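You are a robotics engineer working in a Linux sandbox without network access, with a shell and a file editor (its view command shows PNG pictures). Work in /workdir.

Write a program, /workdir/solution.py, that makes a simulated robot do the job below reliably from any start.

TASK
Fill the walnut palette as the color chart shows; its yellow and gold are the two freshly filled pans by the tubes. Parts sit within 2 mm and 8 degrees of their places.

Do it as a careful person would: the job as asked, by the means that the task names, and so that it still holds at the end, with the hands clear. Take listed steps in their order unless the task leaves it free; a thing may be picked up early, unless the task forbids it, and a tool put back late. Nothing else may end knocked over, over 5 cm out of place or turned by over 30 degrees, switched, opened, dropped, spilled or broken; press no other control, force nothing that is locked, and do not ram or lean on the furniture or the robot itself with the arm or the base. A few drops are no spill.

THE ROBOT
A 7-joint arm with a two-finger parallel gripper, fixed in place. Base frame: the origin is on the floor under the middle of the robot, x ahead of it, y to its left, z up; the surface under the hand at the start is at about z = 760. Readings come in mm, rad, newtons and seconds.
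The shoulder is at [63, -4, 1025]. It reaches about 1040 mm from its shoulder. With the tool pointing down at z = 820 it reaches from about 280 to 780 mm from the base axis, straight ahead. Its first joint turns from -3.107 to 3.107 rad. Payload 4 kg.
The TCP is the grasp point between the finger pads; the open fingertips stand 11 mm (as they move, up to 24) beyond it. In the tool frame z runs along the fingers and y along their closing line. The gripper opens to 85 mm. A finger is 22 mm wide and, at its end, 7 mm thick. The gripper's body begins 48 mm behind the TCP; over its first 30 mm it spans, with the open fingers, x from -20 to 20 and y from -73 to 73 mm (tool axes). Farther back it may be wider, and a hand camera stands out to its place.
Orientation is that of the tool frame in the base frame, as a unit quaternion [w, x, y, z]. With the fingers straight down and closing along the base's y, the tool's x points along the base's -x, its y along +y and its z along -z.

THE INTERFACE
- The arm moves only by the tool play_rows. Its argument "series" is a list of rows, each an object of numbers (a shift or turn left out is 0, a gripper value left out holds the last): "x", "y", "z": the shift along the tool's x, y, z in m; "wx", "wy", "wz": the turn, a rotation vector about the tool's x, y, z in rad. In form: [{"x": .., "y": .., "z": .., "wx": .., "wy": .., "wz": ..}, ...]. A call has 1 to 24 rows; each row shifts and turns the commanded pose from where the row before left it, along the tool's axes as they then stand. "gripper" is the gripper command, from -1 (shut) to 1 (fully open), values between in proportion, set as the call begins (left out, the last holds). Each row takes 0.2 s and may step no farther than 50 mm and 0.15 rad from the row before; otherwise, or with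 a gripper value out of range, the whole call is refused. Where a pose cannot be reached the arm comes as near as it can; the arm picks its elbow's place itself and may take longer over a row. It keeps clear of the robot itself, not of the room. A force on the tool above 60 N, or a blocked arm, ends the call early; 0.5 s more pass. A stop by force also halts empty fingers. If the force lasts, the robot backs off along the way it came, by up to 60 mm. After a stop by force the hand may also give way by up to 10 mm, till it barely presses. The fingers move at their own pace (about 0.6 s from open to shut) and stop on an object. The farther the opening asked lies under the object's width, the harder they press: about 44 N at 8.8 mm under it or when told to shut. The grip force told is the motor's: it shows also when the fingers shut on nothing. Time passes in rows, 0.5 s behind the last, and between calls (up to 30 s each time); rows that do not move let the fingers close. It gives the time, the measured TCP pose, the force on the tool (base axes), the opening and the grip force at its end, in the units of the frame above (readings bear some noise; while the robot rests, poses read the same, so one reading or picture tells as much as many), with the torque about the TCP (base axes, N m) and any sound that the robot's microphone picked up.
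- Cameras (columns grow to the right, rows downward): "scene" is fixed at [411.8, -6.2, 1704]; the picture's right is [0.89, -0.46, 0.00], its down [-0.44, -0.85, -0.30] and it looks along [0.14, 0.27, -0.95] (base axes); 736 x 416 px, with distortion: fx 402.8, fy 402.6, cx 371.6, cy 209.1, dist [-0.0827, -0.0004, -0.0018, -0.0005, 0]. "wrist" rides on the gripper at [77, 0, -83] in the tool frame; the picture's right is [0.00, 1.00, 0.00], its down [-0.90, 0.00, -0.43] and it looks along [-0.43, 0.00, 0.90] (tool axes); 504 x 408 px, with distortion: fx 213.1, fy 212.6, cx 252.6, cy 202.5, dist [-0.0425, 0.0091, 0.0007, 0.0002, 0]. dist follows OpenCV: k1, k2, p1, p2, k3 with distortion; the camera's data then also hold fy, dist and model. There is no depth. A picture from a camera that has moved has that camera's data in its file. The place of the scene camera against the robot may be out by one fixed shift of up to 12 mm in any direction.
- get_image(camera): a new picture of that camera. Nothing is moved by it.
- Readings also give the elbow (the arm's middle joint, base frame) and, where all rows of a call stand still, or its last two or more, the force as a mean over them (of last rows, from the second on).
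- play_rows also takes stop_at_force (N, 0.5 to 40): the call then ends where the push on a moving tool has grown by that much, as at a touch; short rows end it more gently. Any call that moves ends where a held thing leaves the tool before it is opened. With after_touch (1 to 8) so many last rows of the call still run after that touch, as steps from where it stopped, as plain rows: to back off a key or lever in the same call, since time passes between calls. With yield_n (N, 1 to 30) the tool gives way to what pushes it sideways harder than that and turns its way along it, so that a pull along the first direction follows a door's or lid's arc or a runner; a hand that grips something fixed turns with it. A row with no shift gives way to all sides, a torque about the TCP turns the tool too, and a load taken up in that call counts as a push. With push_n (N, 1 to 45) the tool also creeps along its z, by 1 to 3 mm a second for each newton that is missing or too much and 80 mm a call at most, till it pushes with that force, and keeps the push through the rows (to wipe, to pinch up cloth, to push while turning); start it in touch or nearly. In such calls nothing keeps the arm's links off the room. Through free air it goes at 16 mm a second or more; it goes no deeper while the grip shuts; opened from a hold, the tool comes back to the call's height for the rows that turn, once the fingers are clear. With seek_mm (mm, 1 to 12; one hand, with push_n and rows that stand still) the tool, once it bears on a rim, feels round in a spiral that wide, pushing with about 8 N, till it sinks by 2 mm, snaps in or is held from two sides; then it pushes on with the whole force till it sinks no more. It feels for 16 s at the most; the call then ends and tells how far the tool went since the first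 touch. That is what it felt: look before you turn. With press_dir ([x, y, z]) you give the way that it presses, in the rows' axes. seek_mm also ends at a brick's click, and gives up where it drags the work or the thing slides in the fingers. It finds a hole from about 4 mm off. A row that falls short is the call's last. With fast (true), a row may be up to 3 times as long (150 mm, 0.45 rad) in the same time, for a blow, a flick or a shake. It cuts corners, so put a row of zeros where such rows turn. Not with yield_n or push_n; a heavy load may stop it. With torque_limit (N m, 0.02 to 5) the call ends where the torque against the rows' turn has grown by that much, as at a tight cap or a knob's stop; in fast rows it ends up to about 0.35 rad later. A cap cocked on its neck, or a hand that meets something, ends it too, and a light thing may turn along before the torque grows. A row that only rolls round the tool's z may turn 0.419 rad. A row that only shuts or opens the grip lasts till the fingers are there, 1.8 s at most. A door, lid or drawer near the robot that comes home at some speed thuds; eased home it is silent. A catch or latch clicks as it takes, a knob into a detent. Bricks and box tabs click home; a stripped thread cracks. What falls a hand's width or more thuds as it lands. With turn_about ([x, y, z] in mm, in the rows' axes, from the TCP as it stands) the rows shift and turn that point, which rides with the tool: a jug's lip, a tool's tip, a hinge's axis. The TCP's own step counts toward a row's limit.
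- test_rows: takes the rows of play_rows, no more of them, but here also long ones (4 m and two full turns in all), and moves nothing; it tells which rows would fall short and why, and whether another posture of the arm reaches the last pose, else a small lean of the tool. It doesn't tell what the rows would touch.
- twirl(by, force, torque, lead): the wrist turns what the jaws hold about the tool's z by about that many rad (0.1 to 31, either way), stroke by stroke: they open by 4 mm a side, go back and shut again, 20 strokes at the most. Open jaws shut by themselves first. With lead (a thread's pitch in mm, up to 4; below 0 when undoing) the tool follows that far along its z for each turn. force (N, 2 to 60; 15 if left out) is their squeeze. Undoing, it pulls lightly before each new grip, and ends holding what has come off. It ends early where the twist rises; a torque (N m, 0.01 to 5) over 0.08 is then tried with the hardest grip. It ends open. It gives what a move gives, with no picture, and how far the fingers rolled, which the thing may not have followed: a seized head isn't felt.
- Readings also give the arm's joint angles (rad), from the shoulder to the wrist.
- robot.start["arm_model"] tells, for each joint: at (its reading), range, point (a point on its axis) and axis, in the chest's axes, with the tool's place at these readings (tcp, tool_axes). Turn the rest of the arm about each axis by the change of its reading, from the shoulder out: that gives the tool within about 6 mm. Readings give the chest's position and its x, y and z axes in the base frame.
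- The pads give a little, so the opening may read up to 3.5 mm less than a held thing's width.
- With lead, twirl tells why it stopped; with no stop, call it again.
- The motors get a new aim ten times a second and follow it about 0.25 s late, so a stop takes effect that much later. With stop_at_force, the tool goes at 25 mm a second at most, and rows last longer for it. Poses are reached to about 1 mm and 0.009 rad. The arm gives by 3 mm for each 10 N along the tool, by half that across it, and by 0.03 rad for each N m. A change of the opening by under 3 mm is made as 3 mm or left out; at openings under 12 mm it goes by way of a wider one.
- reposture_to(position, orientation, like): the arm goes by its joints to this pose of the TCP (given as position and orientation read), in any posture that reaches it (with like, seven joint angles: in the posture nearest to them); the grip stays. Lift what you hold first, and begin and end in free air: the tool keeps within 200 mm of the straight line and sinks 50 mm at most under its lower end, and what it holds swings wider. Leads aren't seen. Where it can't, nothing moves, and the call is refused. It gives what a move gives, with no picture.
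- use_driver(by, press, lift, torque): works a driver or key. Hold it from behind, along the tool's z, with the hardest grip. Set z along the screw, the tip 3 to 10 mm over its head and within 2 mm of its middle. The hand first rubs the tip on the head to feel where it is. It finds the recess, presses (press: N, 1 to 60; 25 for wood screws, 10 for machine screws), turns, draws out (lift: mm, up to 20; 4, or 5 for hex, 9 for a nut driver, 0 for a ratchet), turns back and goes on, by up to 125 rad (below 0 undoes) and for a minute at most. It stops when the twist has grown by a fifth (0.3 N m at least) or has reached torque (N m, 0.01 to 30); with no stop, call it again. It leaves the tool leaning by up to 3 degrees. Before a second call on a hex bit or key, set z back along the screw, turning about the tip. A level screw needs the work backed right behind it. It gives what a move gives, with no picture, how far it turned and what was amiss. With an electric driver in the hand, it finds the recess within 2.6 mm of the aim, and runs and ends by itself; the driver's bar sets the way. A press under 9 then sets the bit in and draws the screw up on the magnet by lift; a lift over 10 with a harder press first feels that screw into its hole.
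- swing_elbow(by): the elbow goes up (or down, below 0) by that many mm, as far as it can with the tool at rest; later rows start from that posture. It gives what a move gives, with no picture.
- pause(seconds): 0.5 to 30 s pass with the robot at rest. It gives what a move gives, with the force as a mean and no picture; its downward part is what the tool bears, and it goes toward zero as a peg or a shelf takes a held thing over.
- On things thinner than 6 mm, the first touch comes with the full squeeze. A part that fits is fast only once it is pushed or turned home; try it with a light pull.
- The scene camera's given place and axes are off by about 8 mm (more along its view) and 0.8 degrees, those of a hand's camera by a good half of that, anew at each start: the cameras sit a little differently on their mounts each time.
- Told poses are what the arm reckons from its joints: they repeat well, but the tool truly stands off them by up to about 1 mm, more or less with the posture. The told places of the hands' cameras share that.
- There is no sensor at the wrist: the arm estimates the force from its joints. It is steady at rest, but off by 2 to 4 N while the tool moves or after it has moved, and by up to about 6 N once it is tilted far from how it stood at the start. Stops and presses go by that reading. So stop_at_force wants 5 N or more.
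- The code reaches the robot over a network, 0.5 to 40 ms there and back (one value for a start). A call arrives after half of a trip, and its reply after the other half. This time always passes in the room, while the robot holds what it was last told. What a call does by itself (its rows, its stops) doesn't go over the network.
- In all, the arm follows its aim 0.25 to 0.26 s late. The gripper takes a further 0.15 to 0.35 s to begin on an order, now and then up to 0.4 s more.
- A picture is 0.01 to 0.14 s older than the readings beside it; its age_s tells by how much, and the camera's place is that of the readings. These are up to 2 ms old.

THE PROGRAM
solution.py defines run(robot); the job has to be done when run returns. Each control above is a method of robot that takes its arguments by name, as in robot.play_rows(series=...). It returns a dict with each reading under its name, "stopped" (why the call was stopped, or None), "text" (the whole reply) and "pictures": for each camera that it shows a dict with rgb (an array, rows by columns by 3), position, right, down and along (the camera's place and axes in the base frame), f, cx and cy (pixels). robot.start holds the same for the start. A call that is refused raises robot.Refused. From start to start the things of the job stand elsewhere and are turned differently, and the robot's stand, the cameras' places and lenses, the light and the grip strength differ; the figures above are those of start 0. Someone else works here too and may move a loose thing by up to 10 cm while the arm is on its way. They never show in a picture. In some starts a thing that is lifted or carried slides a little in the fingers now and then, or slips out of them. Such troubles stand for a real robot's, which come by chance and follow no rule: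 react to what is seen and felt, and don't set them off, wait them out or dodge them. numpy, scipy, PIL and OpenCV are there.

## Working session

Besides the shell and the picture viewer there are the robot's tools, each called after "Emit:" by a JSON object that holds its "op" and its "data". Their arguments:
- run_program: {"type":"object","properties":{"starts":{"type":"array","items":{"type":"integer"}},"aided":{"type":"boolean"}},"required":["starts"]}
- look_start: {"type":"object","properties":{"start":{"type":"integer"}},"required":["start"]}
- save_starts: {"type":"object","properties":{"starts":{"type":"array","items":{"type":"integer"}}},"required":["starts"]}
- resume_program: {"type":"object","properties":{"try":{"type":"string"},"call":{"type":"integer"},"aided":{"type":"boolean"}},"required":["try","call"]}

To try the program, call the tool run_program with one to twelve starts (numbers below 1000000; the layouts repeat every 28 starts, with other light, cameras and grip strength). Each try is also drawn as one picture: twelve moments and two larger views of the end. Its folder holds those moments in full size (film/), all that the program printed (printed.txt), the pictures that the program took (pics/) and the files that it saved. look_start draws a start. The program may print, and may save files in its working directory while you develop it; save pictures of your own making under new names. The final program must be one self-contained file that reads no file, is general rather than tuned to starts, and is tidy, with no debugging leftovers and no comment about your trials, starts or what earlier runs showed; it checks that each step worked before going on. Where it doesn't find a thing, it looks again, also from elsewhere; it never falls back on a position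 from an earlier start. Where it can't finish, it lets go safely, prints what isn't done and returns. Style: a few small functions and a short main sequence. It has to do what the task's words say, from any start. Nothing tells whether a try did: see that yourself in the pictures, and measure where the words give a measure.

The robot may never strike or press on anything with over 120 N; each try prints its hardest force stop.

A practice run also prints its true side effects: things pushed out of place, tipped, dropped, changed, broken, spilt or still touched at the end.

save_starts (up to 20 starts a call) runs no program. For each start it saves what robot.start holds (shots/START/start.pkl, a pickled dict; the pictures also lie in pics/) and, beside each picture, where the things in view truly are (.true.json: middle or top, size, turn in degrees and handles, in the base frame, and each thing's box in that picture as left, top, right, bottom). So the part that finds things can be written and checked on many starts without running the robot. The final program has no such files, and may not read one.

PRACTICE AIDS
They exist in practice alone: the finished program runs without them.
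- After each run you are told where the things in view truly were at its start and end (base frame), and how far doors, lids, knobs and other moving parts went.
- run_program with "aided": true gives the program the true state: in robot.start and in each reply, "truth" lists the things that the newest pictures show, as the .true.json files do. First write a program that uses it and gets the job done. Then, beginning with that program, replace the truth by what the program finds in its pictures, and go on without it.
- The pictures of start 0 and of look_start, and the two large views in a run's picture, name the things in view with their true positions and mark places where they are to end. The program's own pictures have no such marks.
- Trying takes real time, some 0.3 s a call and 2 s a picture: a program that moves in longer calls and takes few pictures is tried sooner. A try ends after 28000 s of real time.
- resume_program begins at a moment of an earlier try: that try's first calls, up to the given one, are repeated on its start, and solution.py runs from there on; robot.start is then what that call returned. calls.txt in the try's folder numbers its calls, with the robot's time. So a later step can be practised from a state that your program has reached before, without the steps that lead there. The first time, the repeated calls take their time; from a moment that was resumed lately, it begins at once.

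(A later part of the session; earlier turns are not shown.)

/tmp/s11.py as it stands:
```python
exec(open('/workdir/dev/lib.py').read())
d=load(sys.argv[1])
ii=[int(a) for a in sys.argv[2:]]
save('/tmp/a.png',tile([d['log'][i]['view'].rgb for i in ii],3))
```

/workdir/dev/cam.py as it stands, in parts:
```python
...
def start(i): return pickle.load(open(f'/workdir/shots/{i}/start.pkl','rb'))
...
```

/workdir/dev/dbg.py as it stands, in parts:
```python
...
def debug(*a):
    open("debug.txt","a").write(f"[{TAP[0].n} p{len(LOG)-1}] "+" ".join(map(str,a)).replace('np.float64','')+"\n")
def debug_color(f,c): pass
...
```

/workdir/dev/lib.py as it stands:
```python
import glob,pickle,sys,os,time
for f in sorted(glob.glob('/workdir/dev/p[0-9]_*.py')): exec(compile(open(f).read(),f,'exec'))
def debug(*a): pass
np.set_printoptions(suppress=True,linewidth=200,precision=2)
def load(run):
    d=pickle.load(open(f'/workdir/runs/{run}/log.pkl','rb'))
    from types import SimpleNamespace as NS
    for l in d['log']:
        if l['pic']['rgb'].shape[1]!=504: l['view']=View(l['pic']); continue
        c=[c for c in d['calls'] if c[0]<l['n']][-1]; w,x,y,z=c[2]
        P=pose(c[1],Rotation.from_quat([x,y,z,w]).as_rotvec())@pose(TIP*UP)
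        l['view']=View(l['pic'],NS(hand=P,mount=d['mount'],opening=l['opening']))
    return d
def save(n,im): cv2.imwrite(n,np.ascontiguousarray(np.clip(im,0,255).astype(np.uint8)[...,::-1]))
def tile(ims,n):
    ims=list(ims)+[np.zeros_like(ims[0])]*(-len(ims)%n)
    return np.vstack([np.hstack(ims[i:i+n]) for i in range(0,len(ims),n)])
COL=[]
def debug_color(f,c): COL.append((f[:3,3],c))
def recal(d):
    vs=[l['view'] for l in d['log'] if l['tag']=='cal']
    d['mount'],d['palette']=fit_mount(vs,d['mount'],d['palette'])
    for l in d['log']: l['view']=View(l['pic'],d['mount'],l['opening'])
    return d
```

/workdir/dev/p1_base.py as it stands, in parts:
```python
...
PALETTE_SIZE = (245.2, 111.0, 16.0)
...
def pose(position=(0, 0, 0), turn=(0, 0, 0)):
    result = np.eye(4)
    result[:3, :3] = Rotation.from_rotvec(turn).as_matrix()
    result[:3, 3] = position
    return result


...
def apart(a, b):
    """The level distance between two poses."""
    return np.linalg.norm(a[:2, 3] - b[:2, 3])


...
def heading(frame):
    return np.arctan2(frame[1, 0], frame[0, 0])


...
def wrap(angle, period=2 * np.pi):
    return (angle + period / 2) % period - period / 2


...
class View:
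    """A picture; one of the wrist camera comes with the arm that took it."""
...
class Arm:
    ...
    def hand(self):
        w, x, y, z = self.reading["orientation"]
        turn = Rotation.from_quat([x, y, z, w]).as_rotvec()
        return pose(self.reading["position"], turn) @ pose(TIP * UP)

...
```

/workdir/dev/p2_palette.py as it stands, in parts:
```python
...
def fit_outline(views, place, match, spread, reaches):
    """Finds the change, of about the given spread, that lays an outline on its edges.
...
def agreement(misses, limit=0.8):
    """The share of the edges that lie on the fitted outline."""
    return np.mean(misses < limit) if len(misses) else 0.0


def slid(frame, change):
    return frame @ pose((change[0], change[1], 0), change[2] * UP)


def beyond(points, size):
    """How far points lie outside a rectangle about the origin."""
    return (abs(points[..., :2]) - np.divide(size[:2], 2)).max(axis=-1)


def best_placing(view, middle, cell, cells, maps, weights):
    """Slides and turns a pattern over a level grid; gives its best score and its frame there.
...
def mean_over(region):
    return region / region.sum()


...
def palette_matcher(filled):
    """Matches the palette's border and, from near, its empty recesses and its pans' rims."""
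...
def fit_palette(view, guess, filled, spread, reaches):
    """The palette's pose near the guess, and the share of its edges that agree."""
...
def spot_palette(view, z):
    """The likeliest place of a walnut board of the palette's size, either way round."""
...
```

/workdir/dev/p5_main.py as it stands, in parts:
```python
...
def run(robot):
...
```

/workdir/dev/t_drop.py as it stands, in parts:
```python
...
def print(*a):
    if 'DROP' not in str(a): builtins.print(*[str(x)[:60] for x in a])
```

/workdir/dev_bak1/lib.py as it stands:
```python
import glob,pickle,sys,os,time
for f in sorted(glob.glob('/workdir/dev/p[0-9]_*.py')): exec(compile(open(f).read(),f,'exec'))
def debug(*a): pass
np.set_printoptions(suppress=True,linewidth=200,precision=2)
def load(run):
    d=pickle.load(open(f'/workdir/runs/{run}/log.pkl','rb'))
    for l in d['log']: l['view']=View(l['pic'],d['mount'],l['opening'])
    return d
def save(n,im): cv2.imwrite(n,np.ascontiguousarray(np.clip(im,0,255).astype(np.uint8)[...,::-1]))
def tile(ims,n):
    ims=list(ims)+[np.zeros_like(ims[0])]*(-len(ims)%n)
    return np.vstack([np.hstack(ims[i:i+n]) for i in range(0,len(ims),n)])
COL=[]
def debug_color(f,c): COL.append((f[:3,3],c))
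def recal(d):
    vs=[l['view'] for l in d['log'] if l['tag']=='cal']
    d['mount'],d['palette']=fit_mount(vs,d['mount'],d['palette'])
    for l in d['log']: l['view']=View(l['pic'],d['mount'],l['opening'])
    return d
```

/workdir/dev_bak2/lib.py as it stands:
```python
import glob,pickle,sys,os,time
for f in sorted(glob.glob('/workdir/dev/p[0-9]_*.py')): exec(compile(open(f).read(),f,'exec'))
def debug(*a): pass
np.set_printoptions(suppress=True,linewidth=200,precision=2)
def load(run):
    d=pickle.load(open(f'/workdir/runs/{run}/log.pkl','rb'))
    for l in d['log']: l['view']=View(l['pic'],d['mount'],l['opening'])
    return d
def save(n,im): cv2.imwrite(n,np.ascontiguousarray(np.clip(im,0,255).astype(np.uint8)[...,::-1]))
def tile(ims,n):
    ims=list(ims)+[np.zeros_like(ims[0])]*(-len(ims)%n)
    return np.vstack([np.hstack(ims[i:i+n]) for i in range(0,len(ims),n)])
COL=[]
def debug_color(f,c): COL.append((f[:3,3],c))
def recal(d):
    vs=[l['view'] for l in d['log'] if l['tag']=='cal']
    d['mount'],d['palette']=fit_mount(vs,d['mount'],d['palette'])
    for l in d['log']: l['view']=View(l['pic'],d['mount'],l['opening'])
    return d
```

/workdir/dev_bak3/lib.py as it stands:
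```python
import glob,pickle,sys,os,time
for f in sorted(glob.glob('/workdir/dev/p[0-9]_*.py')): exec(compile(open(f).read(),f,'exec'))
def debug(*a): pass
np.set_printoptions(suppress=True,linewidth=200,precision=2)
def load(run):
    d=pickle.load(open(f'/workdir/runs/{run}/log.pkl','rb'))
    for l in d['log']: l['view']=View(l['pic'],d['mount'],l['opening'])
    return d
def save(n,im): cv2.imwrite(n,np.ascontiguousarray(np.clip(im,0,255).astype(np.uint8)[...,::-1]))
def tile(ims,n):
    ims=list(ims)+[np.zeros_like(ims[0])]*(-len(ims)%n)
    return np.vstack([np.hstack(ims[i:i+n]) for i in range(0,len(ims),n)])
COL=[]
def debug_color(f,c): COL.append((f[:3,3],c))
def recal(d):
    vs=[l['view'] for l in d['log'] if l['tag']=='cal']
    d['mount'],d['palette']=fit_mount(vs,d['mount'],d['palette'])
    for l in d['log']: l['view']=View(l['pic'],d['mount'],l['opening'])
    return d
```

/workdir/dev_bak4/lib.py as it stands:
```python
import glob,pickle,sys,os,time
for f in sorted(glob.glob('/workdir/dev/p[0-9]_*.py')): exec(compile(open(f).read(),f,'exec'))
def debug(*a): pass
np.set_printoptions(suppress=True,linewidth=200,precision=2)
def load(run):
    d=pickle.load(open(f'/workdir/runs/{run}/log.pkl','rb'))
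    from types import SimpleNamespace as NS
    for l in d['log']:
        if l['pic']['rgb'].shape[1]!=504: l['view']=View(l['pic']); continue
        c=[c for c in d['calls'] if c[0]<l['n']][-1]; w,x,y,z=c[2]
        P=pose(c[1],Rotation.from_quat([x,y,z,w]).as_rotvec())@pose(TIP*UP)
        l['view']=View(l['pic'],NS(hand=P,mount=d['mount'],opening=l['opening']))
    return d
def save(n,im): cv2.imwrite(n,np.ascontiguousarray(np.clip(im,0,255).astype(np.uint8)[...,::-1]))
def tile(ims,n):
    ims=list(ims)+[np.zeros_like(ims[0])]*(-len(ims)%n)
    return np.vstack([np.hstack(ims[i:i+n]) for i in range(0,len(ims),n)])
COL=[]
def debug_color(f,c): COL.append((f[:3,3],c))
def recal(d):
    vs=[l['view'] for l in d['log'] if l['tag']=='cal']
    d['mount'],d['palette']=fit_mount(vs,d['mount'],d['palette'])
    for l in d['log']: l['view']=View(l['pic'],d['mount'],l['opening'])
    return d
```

```bash
cd /workdir; cat > /tmp/m5.py <<'E'
import os; os.environ['OMP_NUM_THREADS']='1'
exec(open('/workdir/dev/lib.py').read())
from multiprocessing import Pool
def fm(views,mount,palette,reaches):
    def place(change, view):
        return view.hand @ mount @ pose(change[3:6], change[6:]), slid(palette, change)
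    change, misses = fit_outline(views, place, palette_matcher({}), [8, 8, 0.03] + [6] * 3 + [0.015] * 3, reaches)
    return mount @ pose(change[3:6], change[6:]), slid(palette, change), agreement(misses)
def A(vs,M,P): return fm(vs,M,P,(30,20,14,10,6,4,2,1.2,1))[2]
def B(vs,M,P):
    M,P,_=fm(vs[:3],M,P,(20,14,10,6,4)); return fm(vs,M,P,(14,10,6,4,2,1.2,1))[2]
def C(vs,M,P):
    M,P,_=fm(vs[:3],M,P,(30,20,14,10,6)); return fm(vs,M,P,(20,14,10,6,4,2,1.2,1))[2]
def D(vs,M,P): return fm(vs,M,P,(40,30,20,14,10,6,4,2,1.2,1))[2]
def job(run):
    d=load(run)
    if d['log'][0]['view'].hand is None: return
    vs=[l['view'] for l in d['log'][1:6]]
    if any(v.hand is None for v in vs): return
    rng=np.random.default_rng(int(run.split('start')[1])); out=[]; e=[]
    for k in range(5):
        sh=rng.normal(0,7,3)
        M=d['mount']@pose(sh,rng.normal(0,0.015,3))
        v=d['log'][0]['view']; v.camera=v.hand@M
        _,g=spot_palette(v,782)
        pal,sc=max([fit_palette(v,slid(g,(0,0,t)),{},10,(12,5,2,1.5)) for t in (0,np.pi)],key=lambda f:f[1])
        out.append([f(vs,M,pal) for f in (A,B,C,D)]); e.append((sh.round().tolist(),round(sc,2)))
    o=np.array(out);print(run,o.min(0),(o<o.max()-0.04).sum(0),[e[k] for k in range(5) if o[k].min()<o.max()-0.04],[x[1] for x in e],flush=True)
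    return (o<o.max()-0.04).sum(0)
runs=[r.split('/')[-1] for r in sorted(glob.glob('/workdir/runs/03[056]_*'))]
with Pool(2) as p: print(sum(r for r in p.map(job,runs,1) if r is not None))
E
time python3 /tmp/m5.py | sed 's/np.float64//g'
```

```text
030_start40 [0.61 0.5  0.6  0.88] [1 2 1 0] [([-8.0, -7.0, -5.0], (0.88)), ([3.0, 0.0, 10.0], (0.62))] [(0.88), (0.88), (0.89), (0.62), (0.89)]
030_start43 [0.84 0.84 0.84 0.84] [0 0 0 0] [] [(0.8), (0.81), (0.81), (0.81), (0.8)]
030_start44 [0.88 0.88 0.88 0.88] [0 0 0 0] [] [(0.93), (0.93), (0.93), (0.93), (0.93)]
030_start48 [0.89 0.89 0.89 0.89] [0 0 0 0] [] [(0.89), (0.89), (0.89), (0.89), (0.89)]
030_start49 [0.61 0.66 0.91 0.91] [1 1 0 0] [([17.0, 8.0, 6.0], (0.9))] [(0.9), (0.9), (0.9), (0.9), (0.89)]
030_start50 [0.87 0.87 0.87 0.87] [0 0 0 0] [] [(0.87), (0.86), (0.44), (0.87), (0.86)]
030_start51 [0.82 0.56 0.82 0.82] [0 1 0 0] [([-6.0, 12.0, -2.0], (0.83))] [(0.82), (0.83), (0.82), (0.82), (0.82)]
030_start52 [0.93 0.93 0.93 0.93] [0 0 0 0] [] [(0.94), (0.94), (0.94), (0.93), (0.94)]
030_start54 [0.82 0.82 0.82 0.82] [0 0 0 0] [] [(0.85), (0.92), (0.92), (0.92), (0.92)]
030_start53 [0.87 0.87 0.87 0.87] [0 0 0 0] [] [(0.89), (0.9), (0.89), (0.49), (0.89)]
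030_start55 [0.46 0.56 0.88 0.87] [1 1 0 0] [([6.0, -21.0, -2.0], (0.82))] [(0.82), (0.65), (0.84), (0.84), (0.55)]
030_start72 [0.83 0.43 0.83 0.83] [0 1 0 0] [([4.0, -9.0, 6.0], (0.6))] [(0.88), (0.88), (0.88), (0.88), (0.6)]
035_start1008 [0.87 0.63 0.87 0.87] [0 1 0 0] [([-3.0, -7.0, 16.0], (0.61))] [(0.61), (0.9), (0.89), (0.9), (0.9)]
035_start1017 [0.93 0.64 0.93 0.93] [0 1 0 0] [([8.0, -16.0, -8.0], (0.92))] [(0.92), (0.93), (0.92), (0.92), (0.93)]
035_start654321 [0.88 0.88 0.88 0.88] [0 0 0 0] [] [(0.88), (0.87), (0.87), (0.88), (0.88)]
035_start400444 [0.89 0.51 0.89 0.89] [0 1 0 0] [([0.0, 15.0, 2.0], (0.88))] [(0.88), (0.88), (0.88), (0.88), (0.88)]
035_start77777 [0.63 0.64 0.56 0.36] [1 2 1 1] [([-4.0, -2.0, 3.0], (0.55)), ([-11.0, 24.0, -7.0], (0.53))] [(0.55), (0.49), (0.89), (0.53), (0.51)]
035_start888001 [0.89 0.58 0.89 0.88] [0 1 0 0] [([-8.0, 5.0, 2.0], (0.91))] [(0.91), (0.92), (0.91), (0.91), (0.92)]
035_start999999 [0.89 0.89 0.89 0.89] [0 0 0 0] [] [(0.89), (0.89), (0.89), (0.89), (0.89)]
036_start2001 [0.89 0.4  0.89 0.89] [0 1 0 0] [([-8.0, 13.0, 4.0], (0.92))] [(0.65), (0.91), (0.91), (0.9), (0.92)]
036_start2003 [0.82 0.82 0.82 0.82] [0 0 0 0] [] [(0.84), (0.83), (0.84), (0.81), (0.84)]
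036_start2002 [0.32 0.6  0.86 0.86] [1 1 0 0] [([14.0, 2.0, -4.0], (0.88))] [(0.88), (0.88), (0.88), (0.67), (0.88)]
036_start2004 [0.66 0.65 0.71 0.88] [2 2 1 0] [([11.0, 1.0, 2.0], (0.91)), ([0.0, -4.0, 15.0], (0.52)), ([3.0, 3.0, 5.0], (0.55))] [(0.91), (0.91), (0.52), (0.55), (0.91)]
036_start2005 [0.87 0.87 0.87 0.87] [0 0 0 0] [] [(0.88), (0.87), (0.87), (0.88), (0.88)]
036_start2006 [0.85 0.85 0.85 0.85] [0 0 0 0] [] [(0.9), (0.9), (0.9), (0.9), (0.9)]
[ 7 16  3  1]
real	6m28.519s
user	11m22.157s
sys	1m0.599s
```

```bash
cd /workdir; cat > /tmp/m6.py <<'E'
import os; os.environ['OMP_NUM_THREADS']='1'
exec(open('/workdir/dev/lib.py').read())
from multiprocessing import Pool
CF=[(12,5,2,1.5),(20,12,8,5,3,2,1.5),(30,20,12,8,5,3,2,1.5,1.5),(20,12,8,5,3,2.9,2,1.5,1.5)]
def job(run):
    d=load(run)
    if d['log'][0]['view'].hand is None: return
    rng=np.random.default_rng(int(run.split('start')[1])); out=[]; e=[]
    for k in range(6):
        sh=rng.normal(0,7,3)
        M=d['mount']@pose(sh,rng.normal(0,0.015,3))
        v=d['log'][0]['view']; v.camera=v.hand@M
        sc,g=spot_palette(v,782)
        fits=[[fit_palette(v,slid(g,(0,0,t)),{},10,c) for t in (0,np.pi)] for c in CF]
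        out.append([max(f[1] for f in ff) for ff in fits]); 
        best=max([f for ff in fits for f in ff],key=lambda f:f[1])[0]
        e.append((round(sc,2),round(apart(best,g)),round(np.degrees(wrap(heading(best)-heading(g),np.pi)))))
    o=np.array(out);print(run,o.min(0),(o<0.7).sum(0),e,flush=True)
    return (o<0.7).sum(0)
runs=[r.split('/')[-1] for r in sorted(glob.glob('/workdir/runs/03[056]_*'))]
with Pool(2) as p: print(sum(r for r in p.map(job,runs,1) if r is not None))
E
time python3 /tmp/m6.py | sed 's/np.float[0-9]*//g'; python3 /tmp/s11.py 035_start77777 0 1 3
```

```text
030_start43 [0.8  0.81 0.79 0.8 ] [0 0 0 0] [((0.74), 5, -2), ((0.72), 3, 0), ((0.74), 3, -1), ((0.62), 5, -1), ((0.66), 5, 1), ((0.74), 2, 1)]
030_start40 [0.62 0.6  0.88 0.61] [1 1 0 1] [((0.53), 3, -3), ((0.59), 11, 0), ((0.56), 11, 0), ((0.46), 22, -3), ((0.51), 2, -3), ((0.61), 14, -1)]
030_start44 [0.93 0.93 0.93 0.93] [0 0 0 0] [((0.83), 4, 0), ((0.83), 2, 0), ((0.83), 1, -1), ((0.85), 0, -1), ((0.83), 3, 0), ((0.83), 4, -2)]
030_start48 [0.88 0.88 0.89 0.89] [0 0 0 0] [((0.76), 1, 1), ((0.7), 1, 0), ((0.78), 2, 0), ((0.78), 2, 0), ((0.75), 2, -2), ((0.78), 4, 0)]
030_start49 [0.89 0.89 0.89 0.9 ] [0 0 0 0] [((0.8), 4, 0), ((0.78), 1, 0), ((0.76), 2, 0), ((0.74), 4, -1), ((0.67), 8, -1), ((0.78), 2, 0)]
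030_start50 [0.44 0.86 0.86 0.86] [1 0 0 0] [((0.72), 4, 1), ((0.76), 3, 0), ((0.58), 12, -3), ((0.77), 4, -1), ((0.74), 4, 0), ((0.67), 6, 1)]
030_start51 [0.82 0.82 0.81 0.81] [0 0 0 0] [((0.59), 5, 0), ((0.68), 6, -1), ((0.67), 6, 0), ((0.66), 1, 0), ((0.68), 2, -2), ((0.58), 7, 0)]
030_start52 [0.93 0.93 0.93 0.93] [0 0 0 0] [((0.78), 2, 0), ((0.79), 3, -1), ((0.63), 8, 0), ((0.63), 7, 0), ((0.74), 4, 0), ((0.75), 6, -2)]
030_start53 [0.49 0.58 0.89 0.58] [1 1 0 1] [((0.67), 6, 2), ((0.67), 7, 2), ((0.79), 4, 1), ((0.6), 11, 2), ((0.73), 4, 2), ((0.73), 6, 1)]
030_start54 [0.85 0.91 0.91 0.91] [0 0 0 0] [((0.53), 7, -4), ((0.59), 5, 0), ((0.66), 4, 1), ((0.64), 2, 0), ((0.54), 7, -3), ((0.71), 2, 0)]
030_start55 [0.55 0.71 0.83 0.72] [3 0 0 0] [((0.47), 8, 2), ((0.46), 11, -4), ((0.52), 2, 0), ((0.53), 1, -1), ((0.46), 9, -6), ((0.45), 13, -4)]
030_start72 [0.6  0.49 0.87 0.5 ] [1 1 0 1] [((0.49), 11, 0), ((0.5), 11, 1), ((0.54), 15, 0), ((0.42), 3, 0), ((0.42), 22, -1), ((0.51), 7, 1)]
035_start1008 [0.61 0.48 0.89 0.48] [1 1 0 1] [((0.49), 10, 2), ((0.66), 4, 0), ((0.52), 7, 2), ((0.61), 3, -2), ((0.57), 4, 1), ((0.56), 5, -1)]
035_start1017 [0.92 0.92 0.92 0.92] [0 0 0 0] [((0.73), 3, 0), ((0.75), 3, 0), ((0.75), 2, 2), ((0.68), 5, 2), ((0.69), 5, 0), ((0.75), 0, 0)]
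035_start250001 [0.76 0.8  0.77 0.76] [0 0 0 0] [((0.42), 7, 2), ((0.43), 9, 2), ((0.46), 4, 0), ((0.42), 7, 2), ((0.42), 8, 3), ((0.47), 2, -1)]
035_start400444 [0.88 0.87 0.87 0.87] [0 0 0 0] [((0.69), 6, -1), ((0.7), 2, 0), ((0.54), 6, 1), ((0.66), 7, -1), ((0.7), 3, -1), ((0.69), 3, 0)]
035_start654321 [0.87 0.87 0.87 0.87] [0 0 0 0] [((0.49), 2, 2), ((0.48), 4, 3), ((0.45), 6, 3), ((0.52), 4, 1), ((0.51), 3, 1), ((0.48), 3, 2)]
035_start77777 [0.49 0.71 0.54 0.7 ] [4 0 1 0] [((0.41), 14, -2), ((0.5), 12, -2), ((0.46), 6, -1), ((0.5), 12, 0), ((0.48), 13, 0), ((0.5), 6, -2)]
035_start888001 [0.91 0.92 0.91 0.91] [0 0 0 0] [((0.74), 5, 0), ((0.77), 6, -1), ((0.75), 6, 0), ((0.84), 5, -1), ((0.83), 2, 0), ((0.73), 4, -1)]
035_start999999 [0.89 0.89 0.89 0.89] [0 0 0 0] [((0.61), 5, -1), ((0.57), 5, 2), ((0.58), 3, -1), ((0.6), 6, 1), ((0.53), 5, 1), ((0.6), 4, -2)]
036_start2001 [0.65 0.9  0.9  0.9 ] [1 0 0 0] [((0.57), 10, -2), ((0.77), 3, 0), ((0.67), 5, 1), ((0.75), 5, 1), ((0.75), 4, 0), ((0.74), 1, 0)]
036_start2002 [0.67 0.88 0.88 0.88] [1 0 0 0] [((0.59), 11, 3), ((0.64), 4, 3), ((0.61), 2, 0), ((0.59), 10, 3), ((0.6), 3, 3), ((0.58), 10, 1)]
036_start2003 [0.81 0.83 0.82 0.82] [0 0 0 0] [((0.56), 4, 0), ((0.65), 7, 0), ((0.62), 7, 1), ((0.51), 10, 1), ((0.65), 5, 0), ((0.66), 6, -1)]
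036_start2004 [0.52 0.54 0.75 0.57] [2 1 0 1] [((0.49), 10, 1), ((0.49), 10, 0), ((0.43), 18, -2), ((0.45), 10, -2), ((0.52), 9, 0), ((0.54), 7, 0)]
036_start2006 [0.48 0.9  0.9  0.9 ] [1 0 0 0] [((0.75), 3, -2), ((0.65), 7, 1), ((0.72), 5, 0), ((0.67), 4, -1), ((0.7), 2, 1), ((0.59), 10, -2)]
036_start2005 [0.87 0.87 0.87 0.87] [0 0 0 0] [((0.66), 3, -1), ((0.71), 2, -1), ((0.69), 4, -2), ((0.67), 2, -1), ((0.73), 5, -1), ((0.63), 2, -3)]
[17  5  1  5]
real	3m6.361s
user	5m36.775s
sys	0m28.970s
```

View /tmp/a.png

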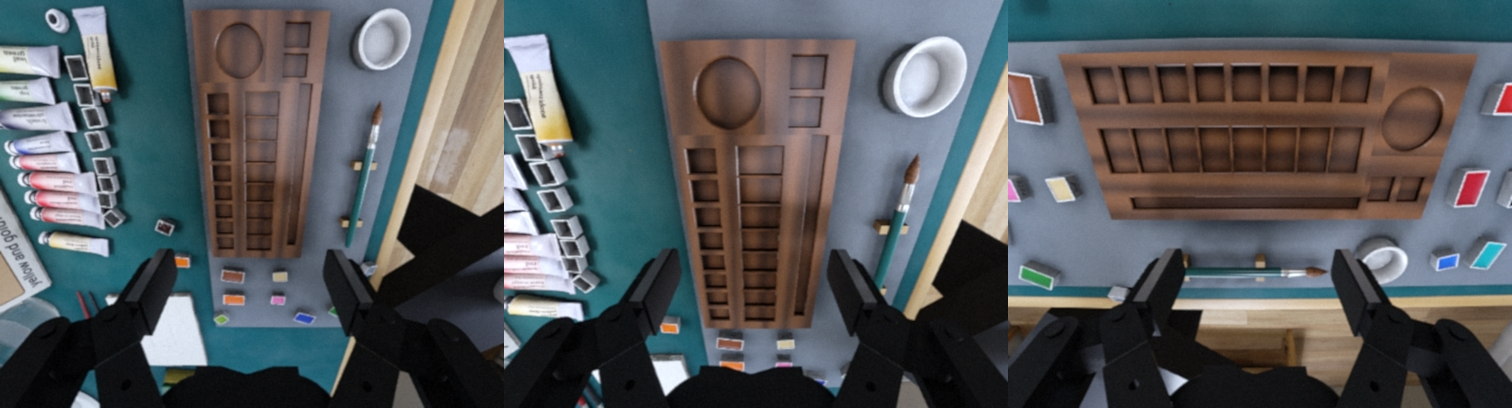

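```bash
cd /workdir; for r in runs/0[23]*; do [ -f $r/debug.txt ] && echo "$r $(grep -m1 '\] palette 0' $r/debug.txt)"; done | awk '$5!=""{print $5,$1,$2,$3,$6,$7}' | sort -n | cut -c1-110 | head -14; ls shots | wc -l
```

```text
0.54589885 runs/024_start39 [3 p0] [(0.5217391304347826), (0.8929765886287625)]
0.6269521 runs/036_start2004 [3 p0] [(0.5636942675159236), (0.910828025477707)]
0.665538 runs/036_start2003 [3 p0] [(0.5636942675159236), (0.8375796178343949)]
0.67122495 runs/036_start2002 [3 p0] [(0.5127388535031847), (0.8789808917197452)]
0.7096293 runs/022_start34 [3 p0] [(0.5922330097087378), (0.8932038834951457)]
0.7102098 runs/035_start654321 [3 p0] [(0.5205479452054794), (0.8754325259515571)]
0.7149309 runs/030_start55 [3 p0] [(0.5221843003412969), (0.839041095890411)]
0.7157061 runs/035_start1008 [3 p0] [(0.47770700636942676), (0.89171974522293)]
0.7162336 runs/032_start1008 [3 p0] [(0.5063694267515924), (0.8980891719745223)]
0.7200597 runs/035_start999999 [3 p0] [(0.5509554140127388), (0.8885350318471338)]
0.74396217 runs/023_start33 [3 p0] [(0.40445859872611467), (0.4394904458598726)]
0.78017956 runs/035_start250001 [8 p3] [(0.5286624203821656), (0.8630573248407644)]
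0.785251 runs/030_start51 [3 p0] [(0.5636942675159236), (0.821656050955414)]
0.79544294 runs/024_start41 [3 p0] [(0.5605095541401274), (0.8630573248407644)]
49
```

Emit:
{"op": "save_starts", "data": {"starts": [3000,3001,3002,3003,3004,3005,3006,3007,3008,3009,3010,3011,3012,3013,3014,3015,3016,3017,3018,3019]}}

```text
shots/3000: start.pkl, pics/000_scene.true.json, pics/000_wrist.true.json
shots/3001: start.pkl, pics/000_scene.true.json, pics/000_wrist.true.json
shots/3002: start.pkl, pics/000_scene.true.json, pics/000_wrist.true.json
shots/3003: start.pkl, pics/000_scene.true.json, pics/000_wrist.true.json
shots/3004: start.pkl, pics/000_scene.true.json, pics/000_wrist.true.json
shots/3005: start.pkl, pics/000_scene.true.json, pics/000_wrist.true.json
shots/3006: start.pkl, pics/000_scene.true.json, pics/000_wrist.true.json
shots/3007: start.pkl, pics/000_scene.true.json, pics/000_wrist.true.json
shots/3008: start.pkl, pics/000_scene.true.json, pics/000_wrist.true.json
shots/3009: start.pkl, pics/000_scene.true.json, pics/000_wrist.true.json
shots/3010: start.pkl, pics/000_scene.true.json, pics/000_wrist.true.json
shots/3011: start.pkl, pics/000_scene.true.json, pics/000_wrist.true.json
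shots/3012: start.pkl, pics/000_scene.true.json, pics/000_wrist.true.json
shots/3013: start.pkl, pics/000_scene.true.json, pics/000_wrist.true.json
shots/3014: start.pkl, pics/000_scene.true.json, pics/000_wrist.true.json
shots/3015: start.pkl, pics/000_scene.true.json, pics/000_wrist.true.json
shots/3016: start.pkl, pics/000_scene.true.json, pics/000_wrist.true.json
shots/3017: start.pkl, pics/000_scene.true.json, pics/000_wrist.true.json
shots/3018: start.pkl, pics/000_scene.true.json, pics/000_wrist.true.json
shots/3019: start.pkl, pics/000_scene.true.json, pics/000_wrist.true.json
```

Emit:
{"op": "save_starts", "data": {"starts": [3020,3021,3022,3023,3024,3025,3026,3027,3028,3029,3030,3031,3032,3033,3034,3035,3036,3037,3038,250001]}}

```text
shots/3020: start.pkl, pics/000_scene.true.json, pics/000_wrist.true.json
shots/3021: start.pkl, pics/000_scene.true.json, pics/000_wrist.true.json
shots/3022: start.pkl, pics/000_scene.true.json, pics/000_wrist.true.json
shots/3023: start.pkl, pics/000_scene.true.json, pics/000_wrist.true.json
shots/3024: start.pkl, pics/000_scene.true.json, pics/000_wrist.true.json
shots/3025: start.pkl, pics/000_scene.true.json, pics/000_wrist.true.json
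shots/3026: start.pkl, pics/000_scene.true.json, pics/000_wrist.true.json
shots/3027: start.pkl, pics/000_scene.true.json, pics/000_wrist.true.json
shots/3028: start.pkl, pics/000_scene.true.json, pics/000_wrist.true.json
shots/3029: start.pkl, pics/000_scene.true.json, pics/000_wrist.true.json
shots/3030: start.pkl, pics/000_scene.true.json, pics/000_wrist.true.json
shots/3031: start.pkl, pics/000_scene.true.json, pics/000_wrist.true.json
shots/3032: start.pkl, pics/000_scene.true.json, pics/000_wrist.true.json
shots/3033: start.pkl, pics/000_scene.true.json, pics/000_wrist.true.json
shots/3034: start.pkl, pics/000_scene.true.json, pics/000_wrist.true.json
shots/3035: start.pkl, pics/000_scene.true.json, pics/000_wrist.true.json
shots/3036: start.pkl, pics/000_scene.true.json, pics/000_wrist.true.json
shots/3037: start.pkl, pics/000_scene.true.json, pics/000_wrist.true.json
shots/3038: start.pkl, pics/000_scene.true.json, pics/000_wrist.true.json
shots/250001: start.pkl, pics/000_scene.true.json, pics/000_wrist.true.json
```

```bash
cd /workdir; python3 -c "
import json
d=json.load(open('shots/3000/pics/000_scene.true.json')); print(d.keys()); print([t for t in d['things'] if 'palette' in t['name']])"; sed -i "s/true.json')) if 'walnut'/true.json'))['things'] if 'walnut'/" /tmp/m7.py; time python3 /tmp/m7.py
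```

```text
dict_keys(['time_s', 'things'])
[]
[(0.24, '25', 25, None), (0.27, '3001', 5, None), (0.29, '1012', 4, None), (0.34, '1011', 3, None), (0.37, '3', 3, None), (0.43, '250001', 17, None), (0.49, '3029', 5, None), (0.53, '3010', 14, None), (0.57, '23', 23, None), (0.59, '3017', 21, None), (0.63, '3034', 10, None), (0.64, '3003', 7, None), (0.65, '1016', 8, None), (0.65, '3000', 4, None), (0.65, '3033', 9, None), (0.66, '3015', 19, None), (0.67, '2003', 15, None), (0.68, '123456', 4, None), (0.68, '3005', 9, None), (0.68, '3038', 14, None), (0.71, '3035', 11, None), (0.71, '654321', 17, None), (0.72, '1008', 0, None), (0.72, '3018', 22, None), (0.72, '999999', 7, None), (0.73, '14', 14, None), (0.73, '3020', 24, None), (0.76, '27', 27, None), (0.76, '3021', 25, None), (0.79, '3030', 6, None), (0.81, '13', 13, None), (0.82, '77777', 21, None), (0.83, '3008', 12, None), (0.83, '3037', 13, None), (0.83, '9', 9, None), (0.84, '1013', 5, None), (0.84, '4', 4, None), (0.85, '18', 18, None), (0.85, '24', 24, None), (0.86, '16', 16, None), (0.86, '26', 26, None), (0.88, '10', 10, None), (0.88, '1010', 2, None), (0.89, '21', 21, None), (0.89, '5', 5, None), (0.9, '1019', 11, None), (0.9, '3009', 13, None), (0.9, '3025', 1, None), (0.9, '3036', 12, None), (0.91, '12', 12, None), (0.91, '3031', 7, None), (0.91, '6', 6, None), (0.91, '8', 8, None), (0.92, '1009', 1, None), (0.92, '3016', 20, None), (0.93, '0', 0, None), (0.93, '15', 15, None), (0.93, '3007', 11, None), (0.93, '3012', 16, None), (0.93, '3019', 23, None), (0.93, '3027', 3, None), (0.94, '1018', 10, None), (0.94, '19', 19, None), (0.94, '3032', 8, None), (0.94, '7', 7, None), (0.95, '1017', 9, None), (0.95, '2', 2, None), (0.95, '20', 20, None), (0.95, '3006', 10, None), (0.95, '3013', 17, None), (0.95, '888001',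 9, None), (0.96, '11', 11, None), (0.96, '22', 22, None), (0.96, '3004', 8, None), (0.96, '3023', 27, None), (0.96, '3024', 0, None), (0.96, '3026', 2, None), (0.97, '1', 1, None), (0.97, '1014', 6, None), (0.97, '5003', 19, None), (0.98, '17', 17, None), (0.98, '3002', 6, None), (0.98, '3011', 15, None), (0.98, '3028', 4, None), (0.98, '400444', 16, None), (0.99, '3014', 18, None), (0.99, '3022', 26, None), (1.0, '1015', 7, None)]
real	0m55.222s
user	1m38.081s
sys	0m0.746s
```

```bash
cd /workdir; sed -i "s/return round(float(sc),2),s,int(s)%28,.*/return round(float(sc),2),s,int(s)%28,g[:2,3].round().tolist()/; s/^print(sorted(r))/for x in sorted(r)[:14]: print(x,[y for y in sorted(r) if y[2]==x[2]][-1])/" /tmp/m7.py; python3 /tmp/m7.py; python3 - <<'E'
import cv2,numpy as np
ims=[cv2.imread(f'/workdir/shots/{s}/pics/000_scene.png') for s in (25,3001,1012,1011,250001,3029)]
cv2.imwrite('/tmp/a.png',np.vstack([np.hstack(ims[i:i+2]) for i in (0,2,4)]))
E
```

```text
(0.24, '25', 25, [752.0, 444.0]) (0.76, '3021', 25, [464.0, 252.0])
(0.27, '3001', 5, [296.0, 244.0]) (0.89, '5', 5, [604.0, 236.0])
(0.29, '1012', 4, [300.0, 288.0]) (0.98, '3028', 4, [596.0, 320.0])
(0.34, '1011', 3, [128.0, 304.0]) (0.93, '3027', 3, [400.0, 344.0])
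(0.37, '3', 3, [136.0, 328.0]) (0.93, '3027', 3, [400.0, 344.0])
(0.43, '250001', 17, [512.0, 240.0]) (0.98, '17', 17, [524.0, 240.0])
(0.49, '3029', 5, [580.0, 228.0]) (0.89, '5', 5, [604.0, 236.0])
(0.53, '3010', 14, [464.0, 392.0]) (0.73, '14', 14, [464.0, 376.0])
(0.57, '23', 23, [432.0, 240.0]) (0.93, '3019', 23, [468.0, 252.0])
(0.59, '3017', 21, [544.0, 160.0]) (0.89, '21', 21, [524.0, 160.0])
(0.63, '3034', 10, [424.0, -96.0]) (0.95, '3006', 10, [444.0, -112.0])
(0.64, '3003', 7, [432.0, -184.0]) (1.0, '1015', 7, [420.0, -180.0])
(0.65, '1016', 8, [532.0, 312.0]) (0.96, '3004', 8, [516.0, 316.0])
(0.65, '3000', 4, [576.0, 300.0]) (0.98, '3028', 4, [596.0, 320.0])
```

View /tmp/a.png

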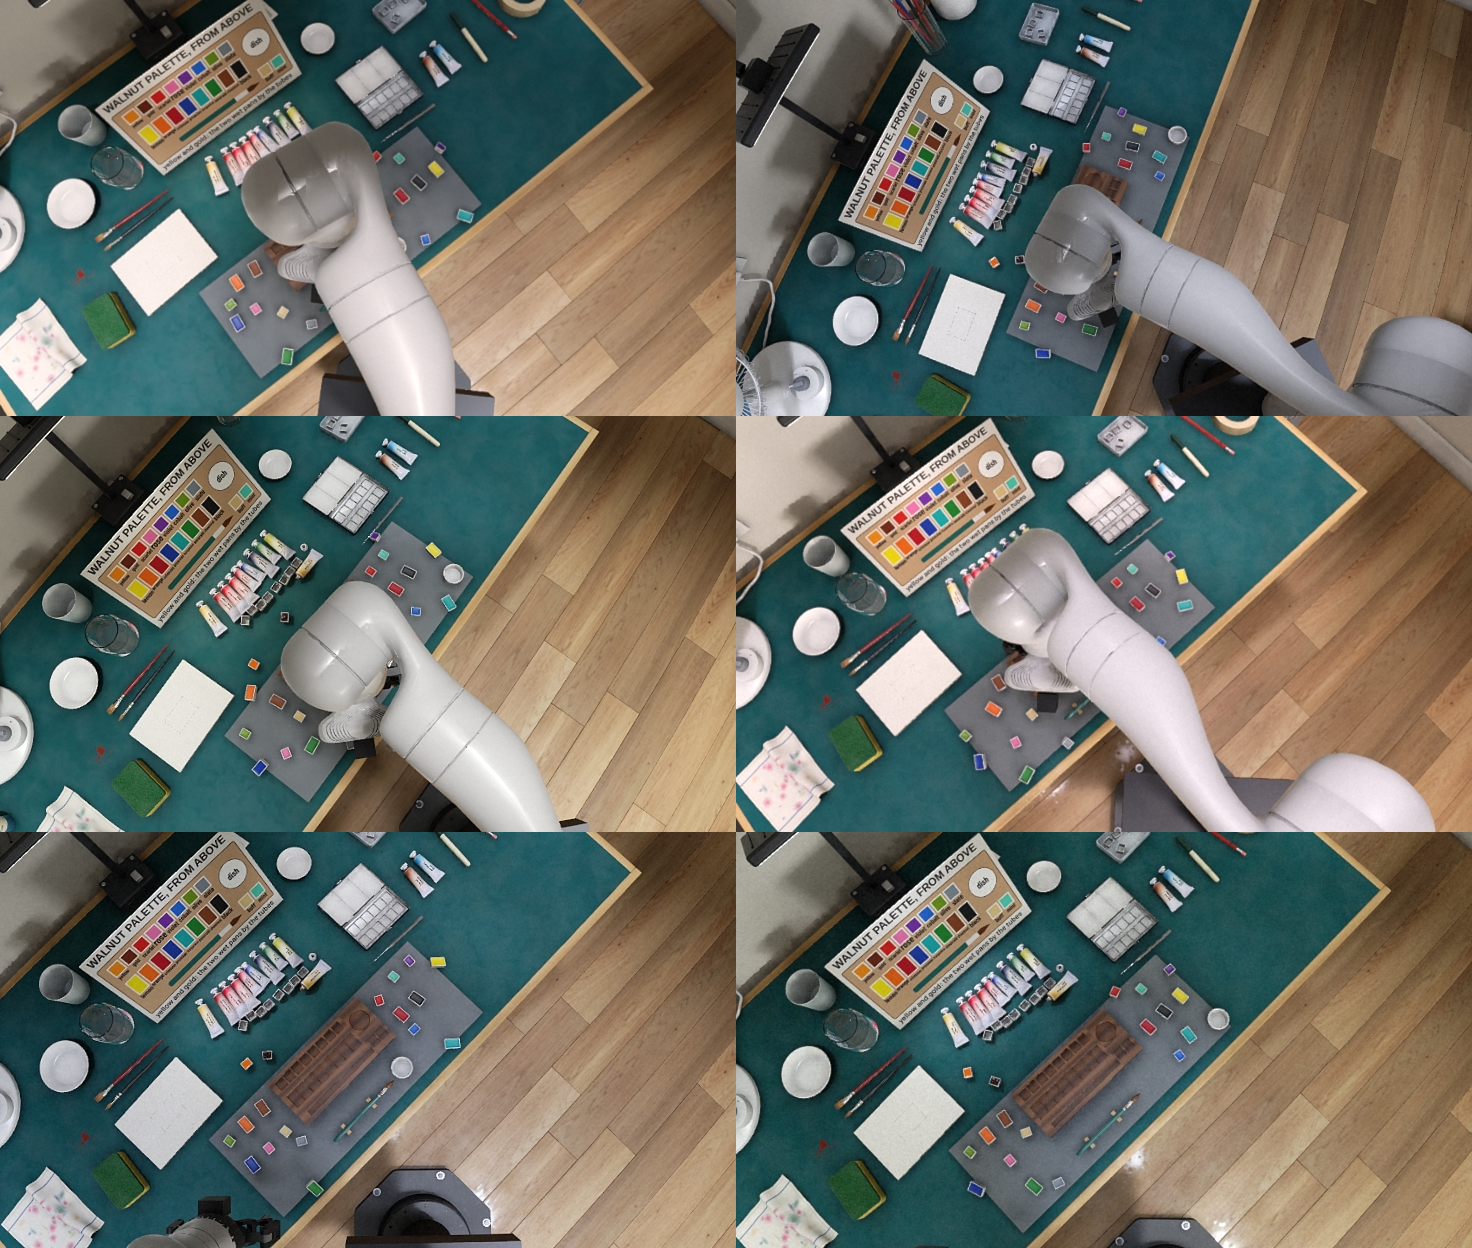

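```bash
cd /workdir; cat > /tmp/m8.py <<'E'
import os,json; os.environ['OMP_NUM_THREADS']='1'
exec(open('/workdir/dev/lib.py').read())
from multiprocessing import Pool
def spot(view,z,lo):
    def br(rgb):
        red, green, blue = np.moveaxis(rgb, -1, 0)
        return np.clip(((red - blue) / (red + green + blue + 20) - lo) / 0.1, 0, 1) * (red > green)
    def maps(rgb, seen): return br(rgb) * seen, np.where(seen, br(rgb), 0.3)
    def weights(points):
        outside = beyond(points, PALETTE_SIZE)
        return mean_over(outside < 0), -2 * mean_over((outside > 4) & (outside < 20))
    return best_placing(view, pose((400, 0, z)), 4.0, 160, maps, weights)
def job(s):
    if 'start' in s: v=load(s)['log'][0]['view']
    else: v=View(pickle.load(open(f'/workdir/shots/{s}/start.pkl','rb'))['pictures']['scene'])
    r=[spot(v,782,lo) for lo in (0.08,0.05,0.02)]
    return [round(float(x[0]),2) for x in r],s,[round(apart(x[1],r[0][1])) for x in r]
with Pool(2) as p:
    for L in (os.listdir('/workdir/shots'),[r.split('/')[-1] for r in sorted(glob.glob('/workdir/runs/03[056]_*'))]):
        r=p.map(job,L)
        for x in sorted(r)[:13]: print(x)
        print('worst at 0.05',sorted(r,key=lambda x:x[0][1])[:9])
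E
time python3 /tmp/m8.py
```

```text
([0.24, 0.27, 0.33], '25', [0, 638, 640])
([0.27, 0.42, 0.5], '3001', [0, 0, 8])
([0.29, 0.31, 0.31], '1012', [0, 4, 9])
([0.34, 0.42, 0.44], '1011', [0, 0, 6])
([0.37, 0.37, 0.34], '3', [0, 0, 6])
([0.43, 0.68, 0.87], '250001', [0, 0, 0])
([0.49, 0.73, 0.88], '3029', [0, 0, 4])
([0.53, 0.78, 0.92], '3010', [0, 4, 4])
([0.57, 0.77, 0.89], '23', [0, 0, 0])
([0.59, 0.78, 0.91], '3017', [0, 0, 0])
([0.63, 0.84, 0.95], '3034', [0, 0, 0])
([0.64, 0.85, 0.95], '3003', [0, 0, 0])
([0.65, 0.8, 0.85], '1016', [0, 0, 0])
worst at 0.05 [([0.24, 0.27, 0.33], '25', [0, 638, 640]), ([0.29, 0.31, 0.31], '1012', [0, 4, 9]), ([0.37, 0.37, 0.34], '3', [0, 0, 6]), ([0.27, 0.42, 0.5], '3001', [0, 0, 8]), ([0.34, 0.42, 0.44], '1011', [0, 0, 6]), ([0.43, 0.68, 0.87], '250001', [0, 0, 0]), ([0.96, 0.73, 0.38], '3023', [0, 0, 211]), ([0.49, 0.73, 0.88], '3029', [0, 0, 4]), ([0.57, 0.77, 0.89], '23', [0, 0, 0])]
([0.44, 0.59, 0.71], '035_start77777', [0, 4, 6])
([0.46, 0.66, 0.82], '035_start250001', [0, 0, 0])
([0.49, 0.59, 0.68], '030_start72', [0, 4, 4])
([0.49, 0.6, 0.71], '036_start2004', [0, 4, 8])
([0.51, 0.63, 0.71], '035_start654321', [0, 0, 0])
([0.52, 0.6, 0.67], '030_start40', [0, 4, 4])
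([0.55, 0.64, 0.72], '030_start55', [0, 0, 0])
([0.57, 0.68, 0.77], '035_start999999', [0, 0, 0])
([0.6, 0.69, 0.77], '036_start2002', [0, 4, 4])
([0.63, 0.72, 0.82], '036_start2003', [0, 4, 4])
([0.64, 0.71, 0.79], '035_start1008', [0, 6, 6])
([0.65, 0.73, 0.82], '030_start51', [0, 0, 0])
([0.67, 0.76, 0.82], '035_start400444', [0, 0, 0])
worst at 0.05 [([0.49, 0.59, 0.68], '030_start72', [0, 4, 4]), ([0.44, 0.59, 0.71], '035_start77777', [0, 4, 6]), ([0.52, 0.6, 0.67], '030_start40', [0, 4, 4]), ([0.49, 0.6, 0.71], '036_start2004', [0, 4, 8]), ([0.51, 0.63, 0.71], '035_start654321', [0, 0, 0]), ([0.55, 0.64, 0.72], '030_start55', [0, 0, 0]), ([0.46, 0.66, 0.82], '035_start250001', [0, 0, 0]), ([0.57, 0.68, 0.77], '035_start999999', [0, 0, 0]), ([0.6, 0.69, 0.77], '036_start2002', [0, 4, 4])]
real	3m41.667s
user	6m17.540s
sys	0m9.046s
```

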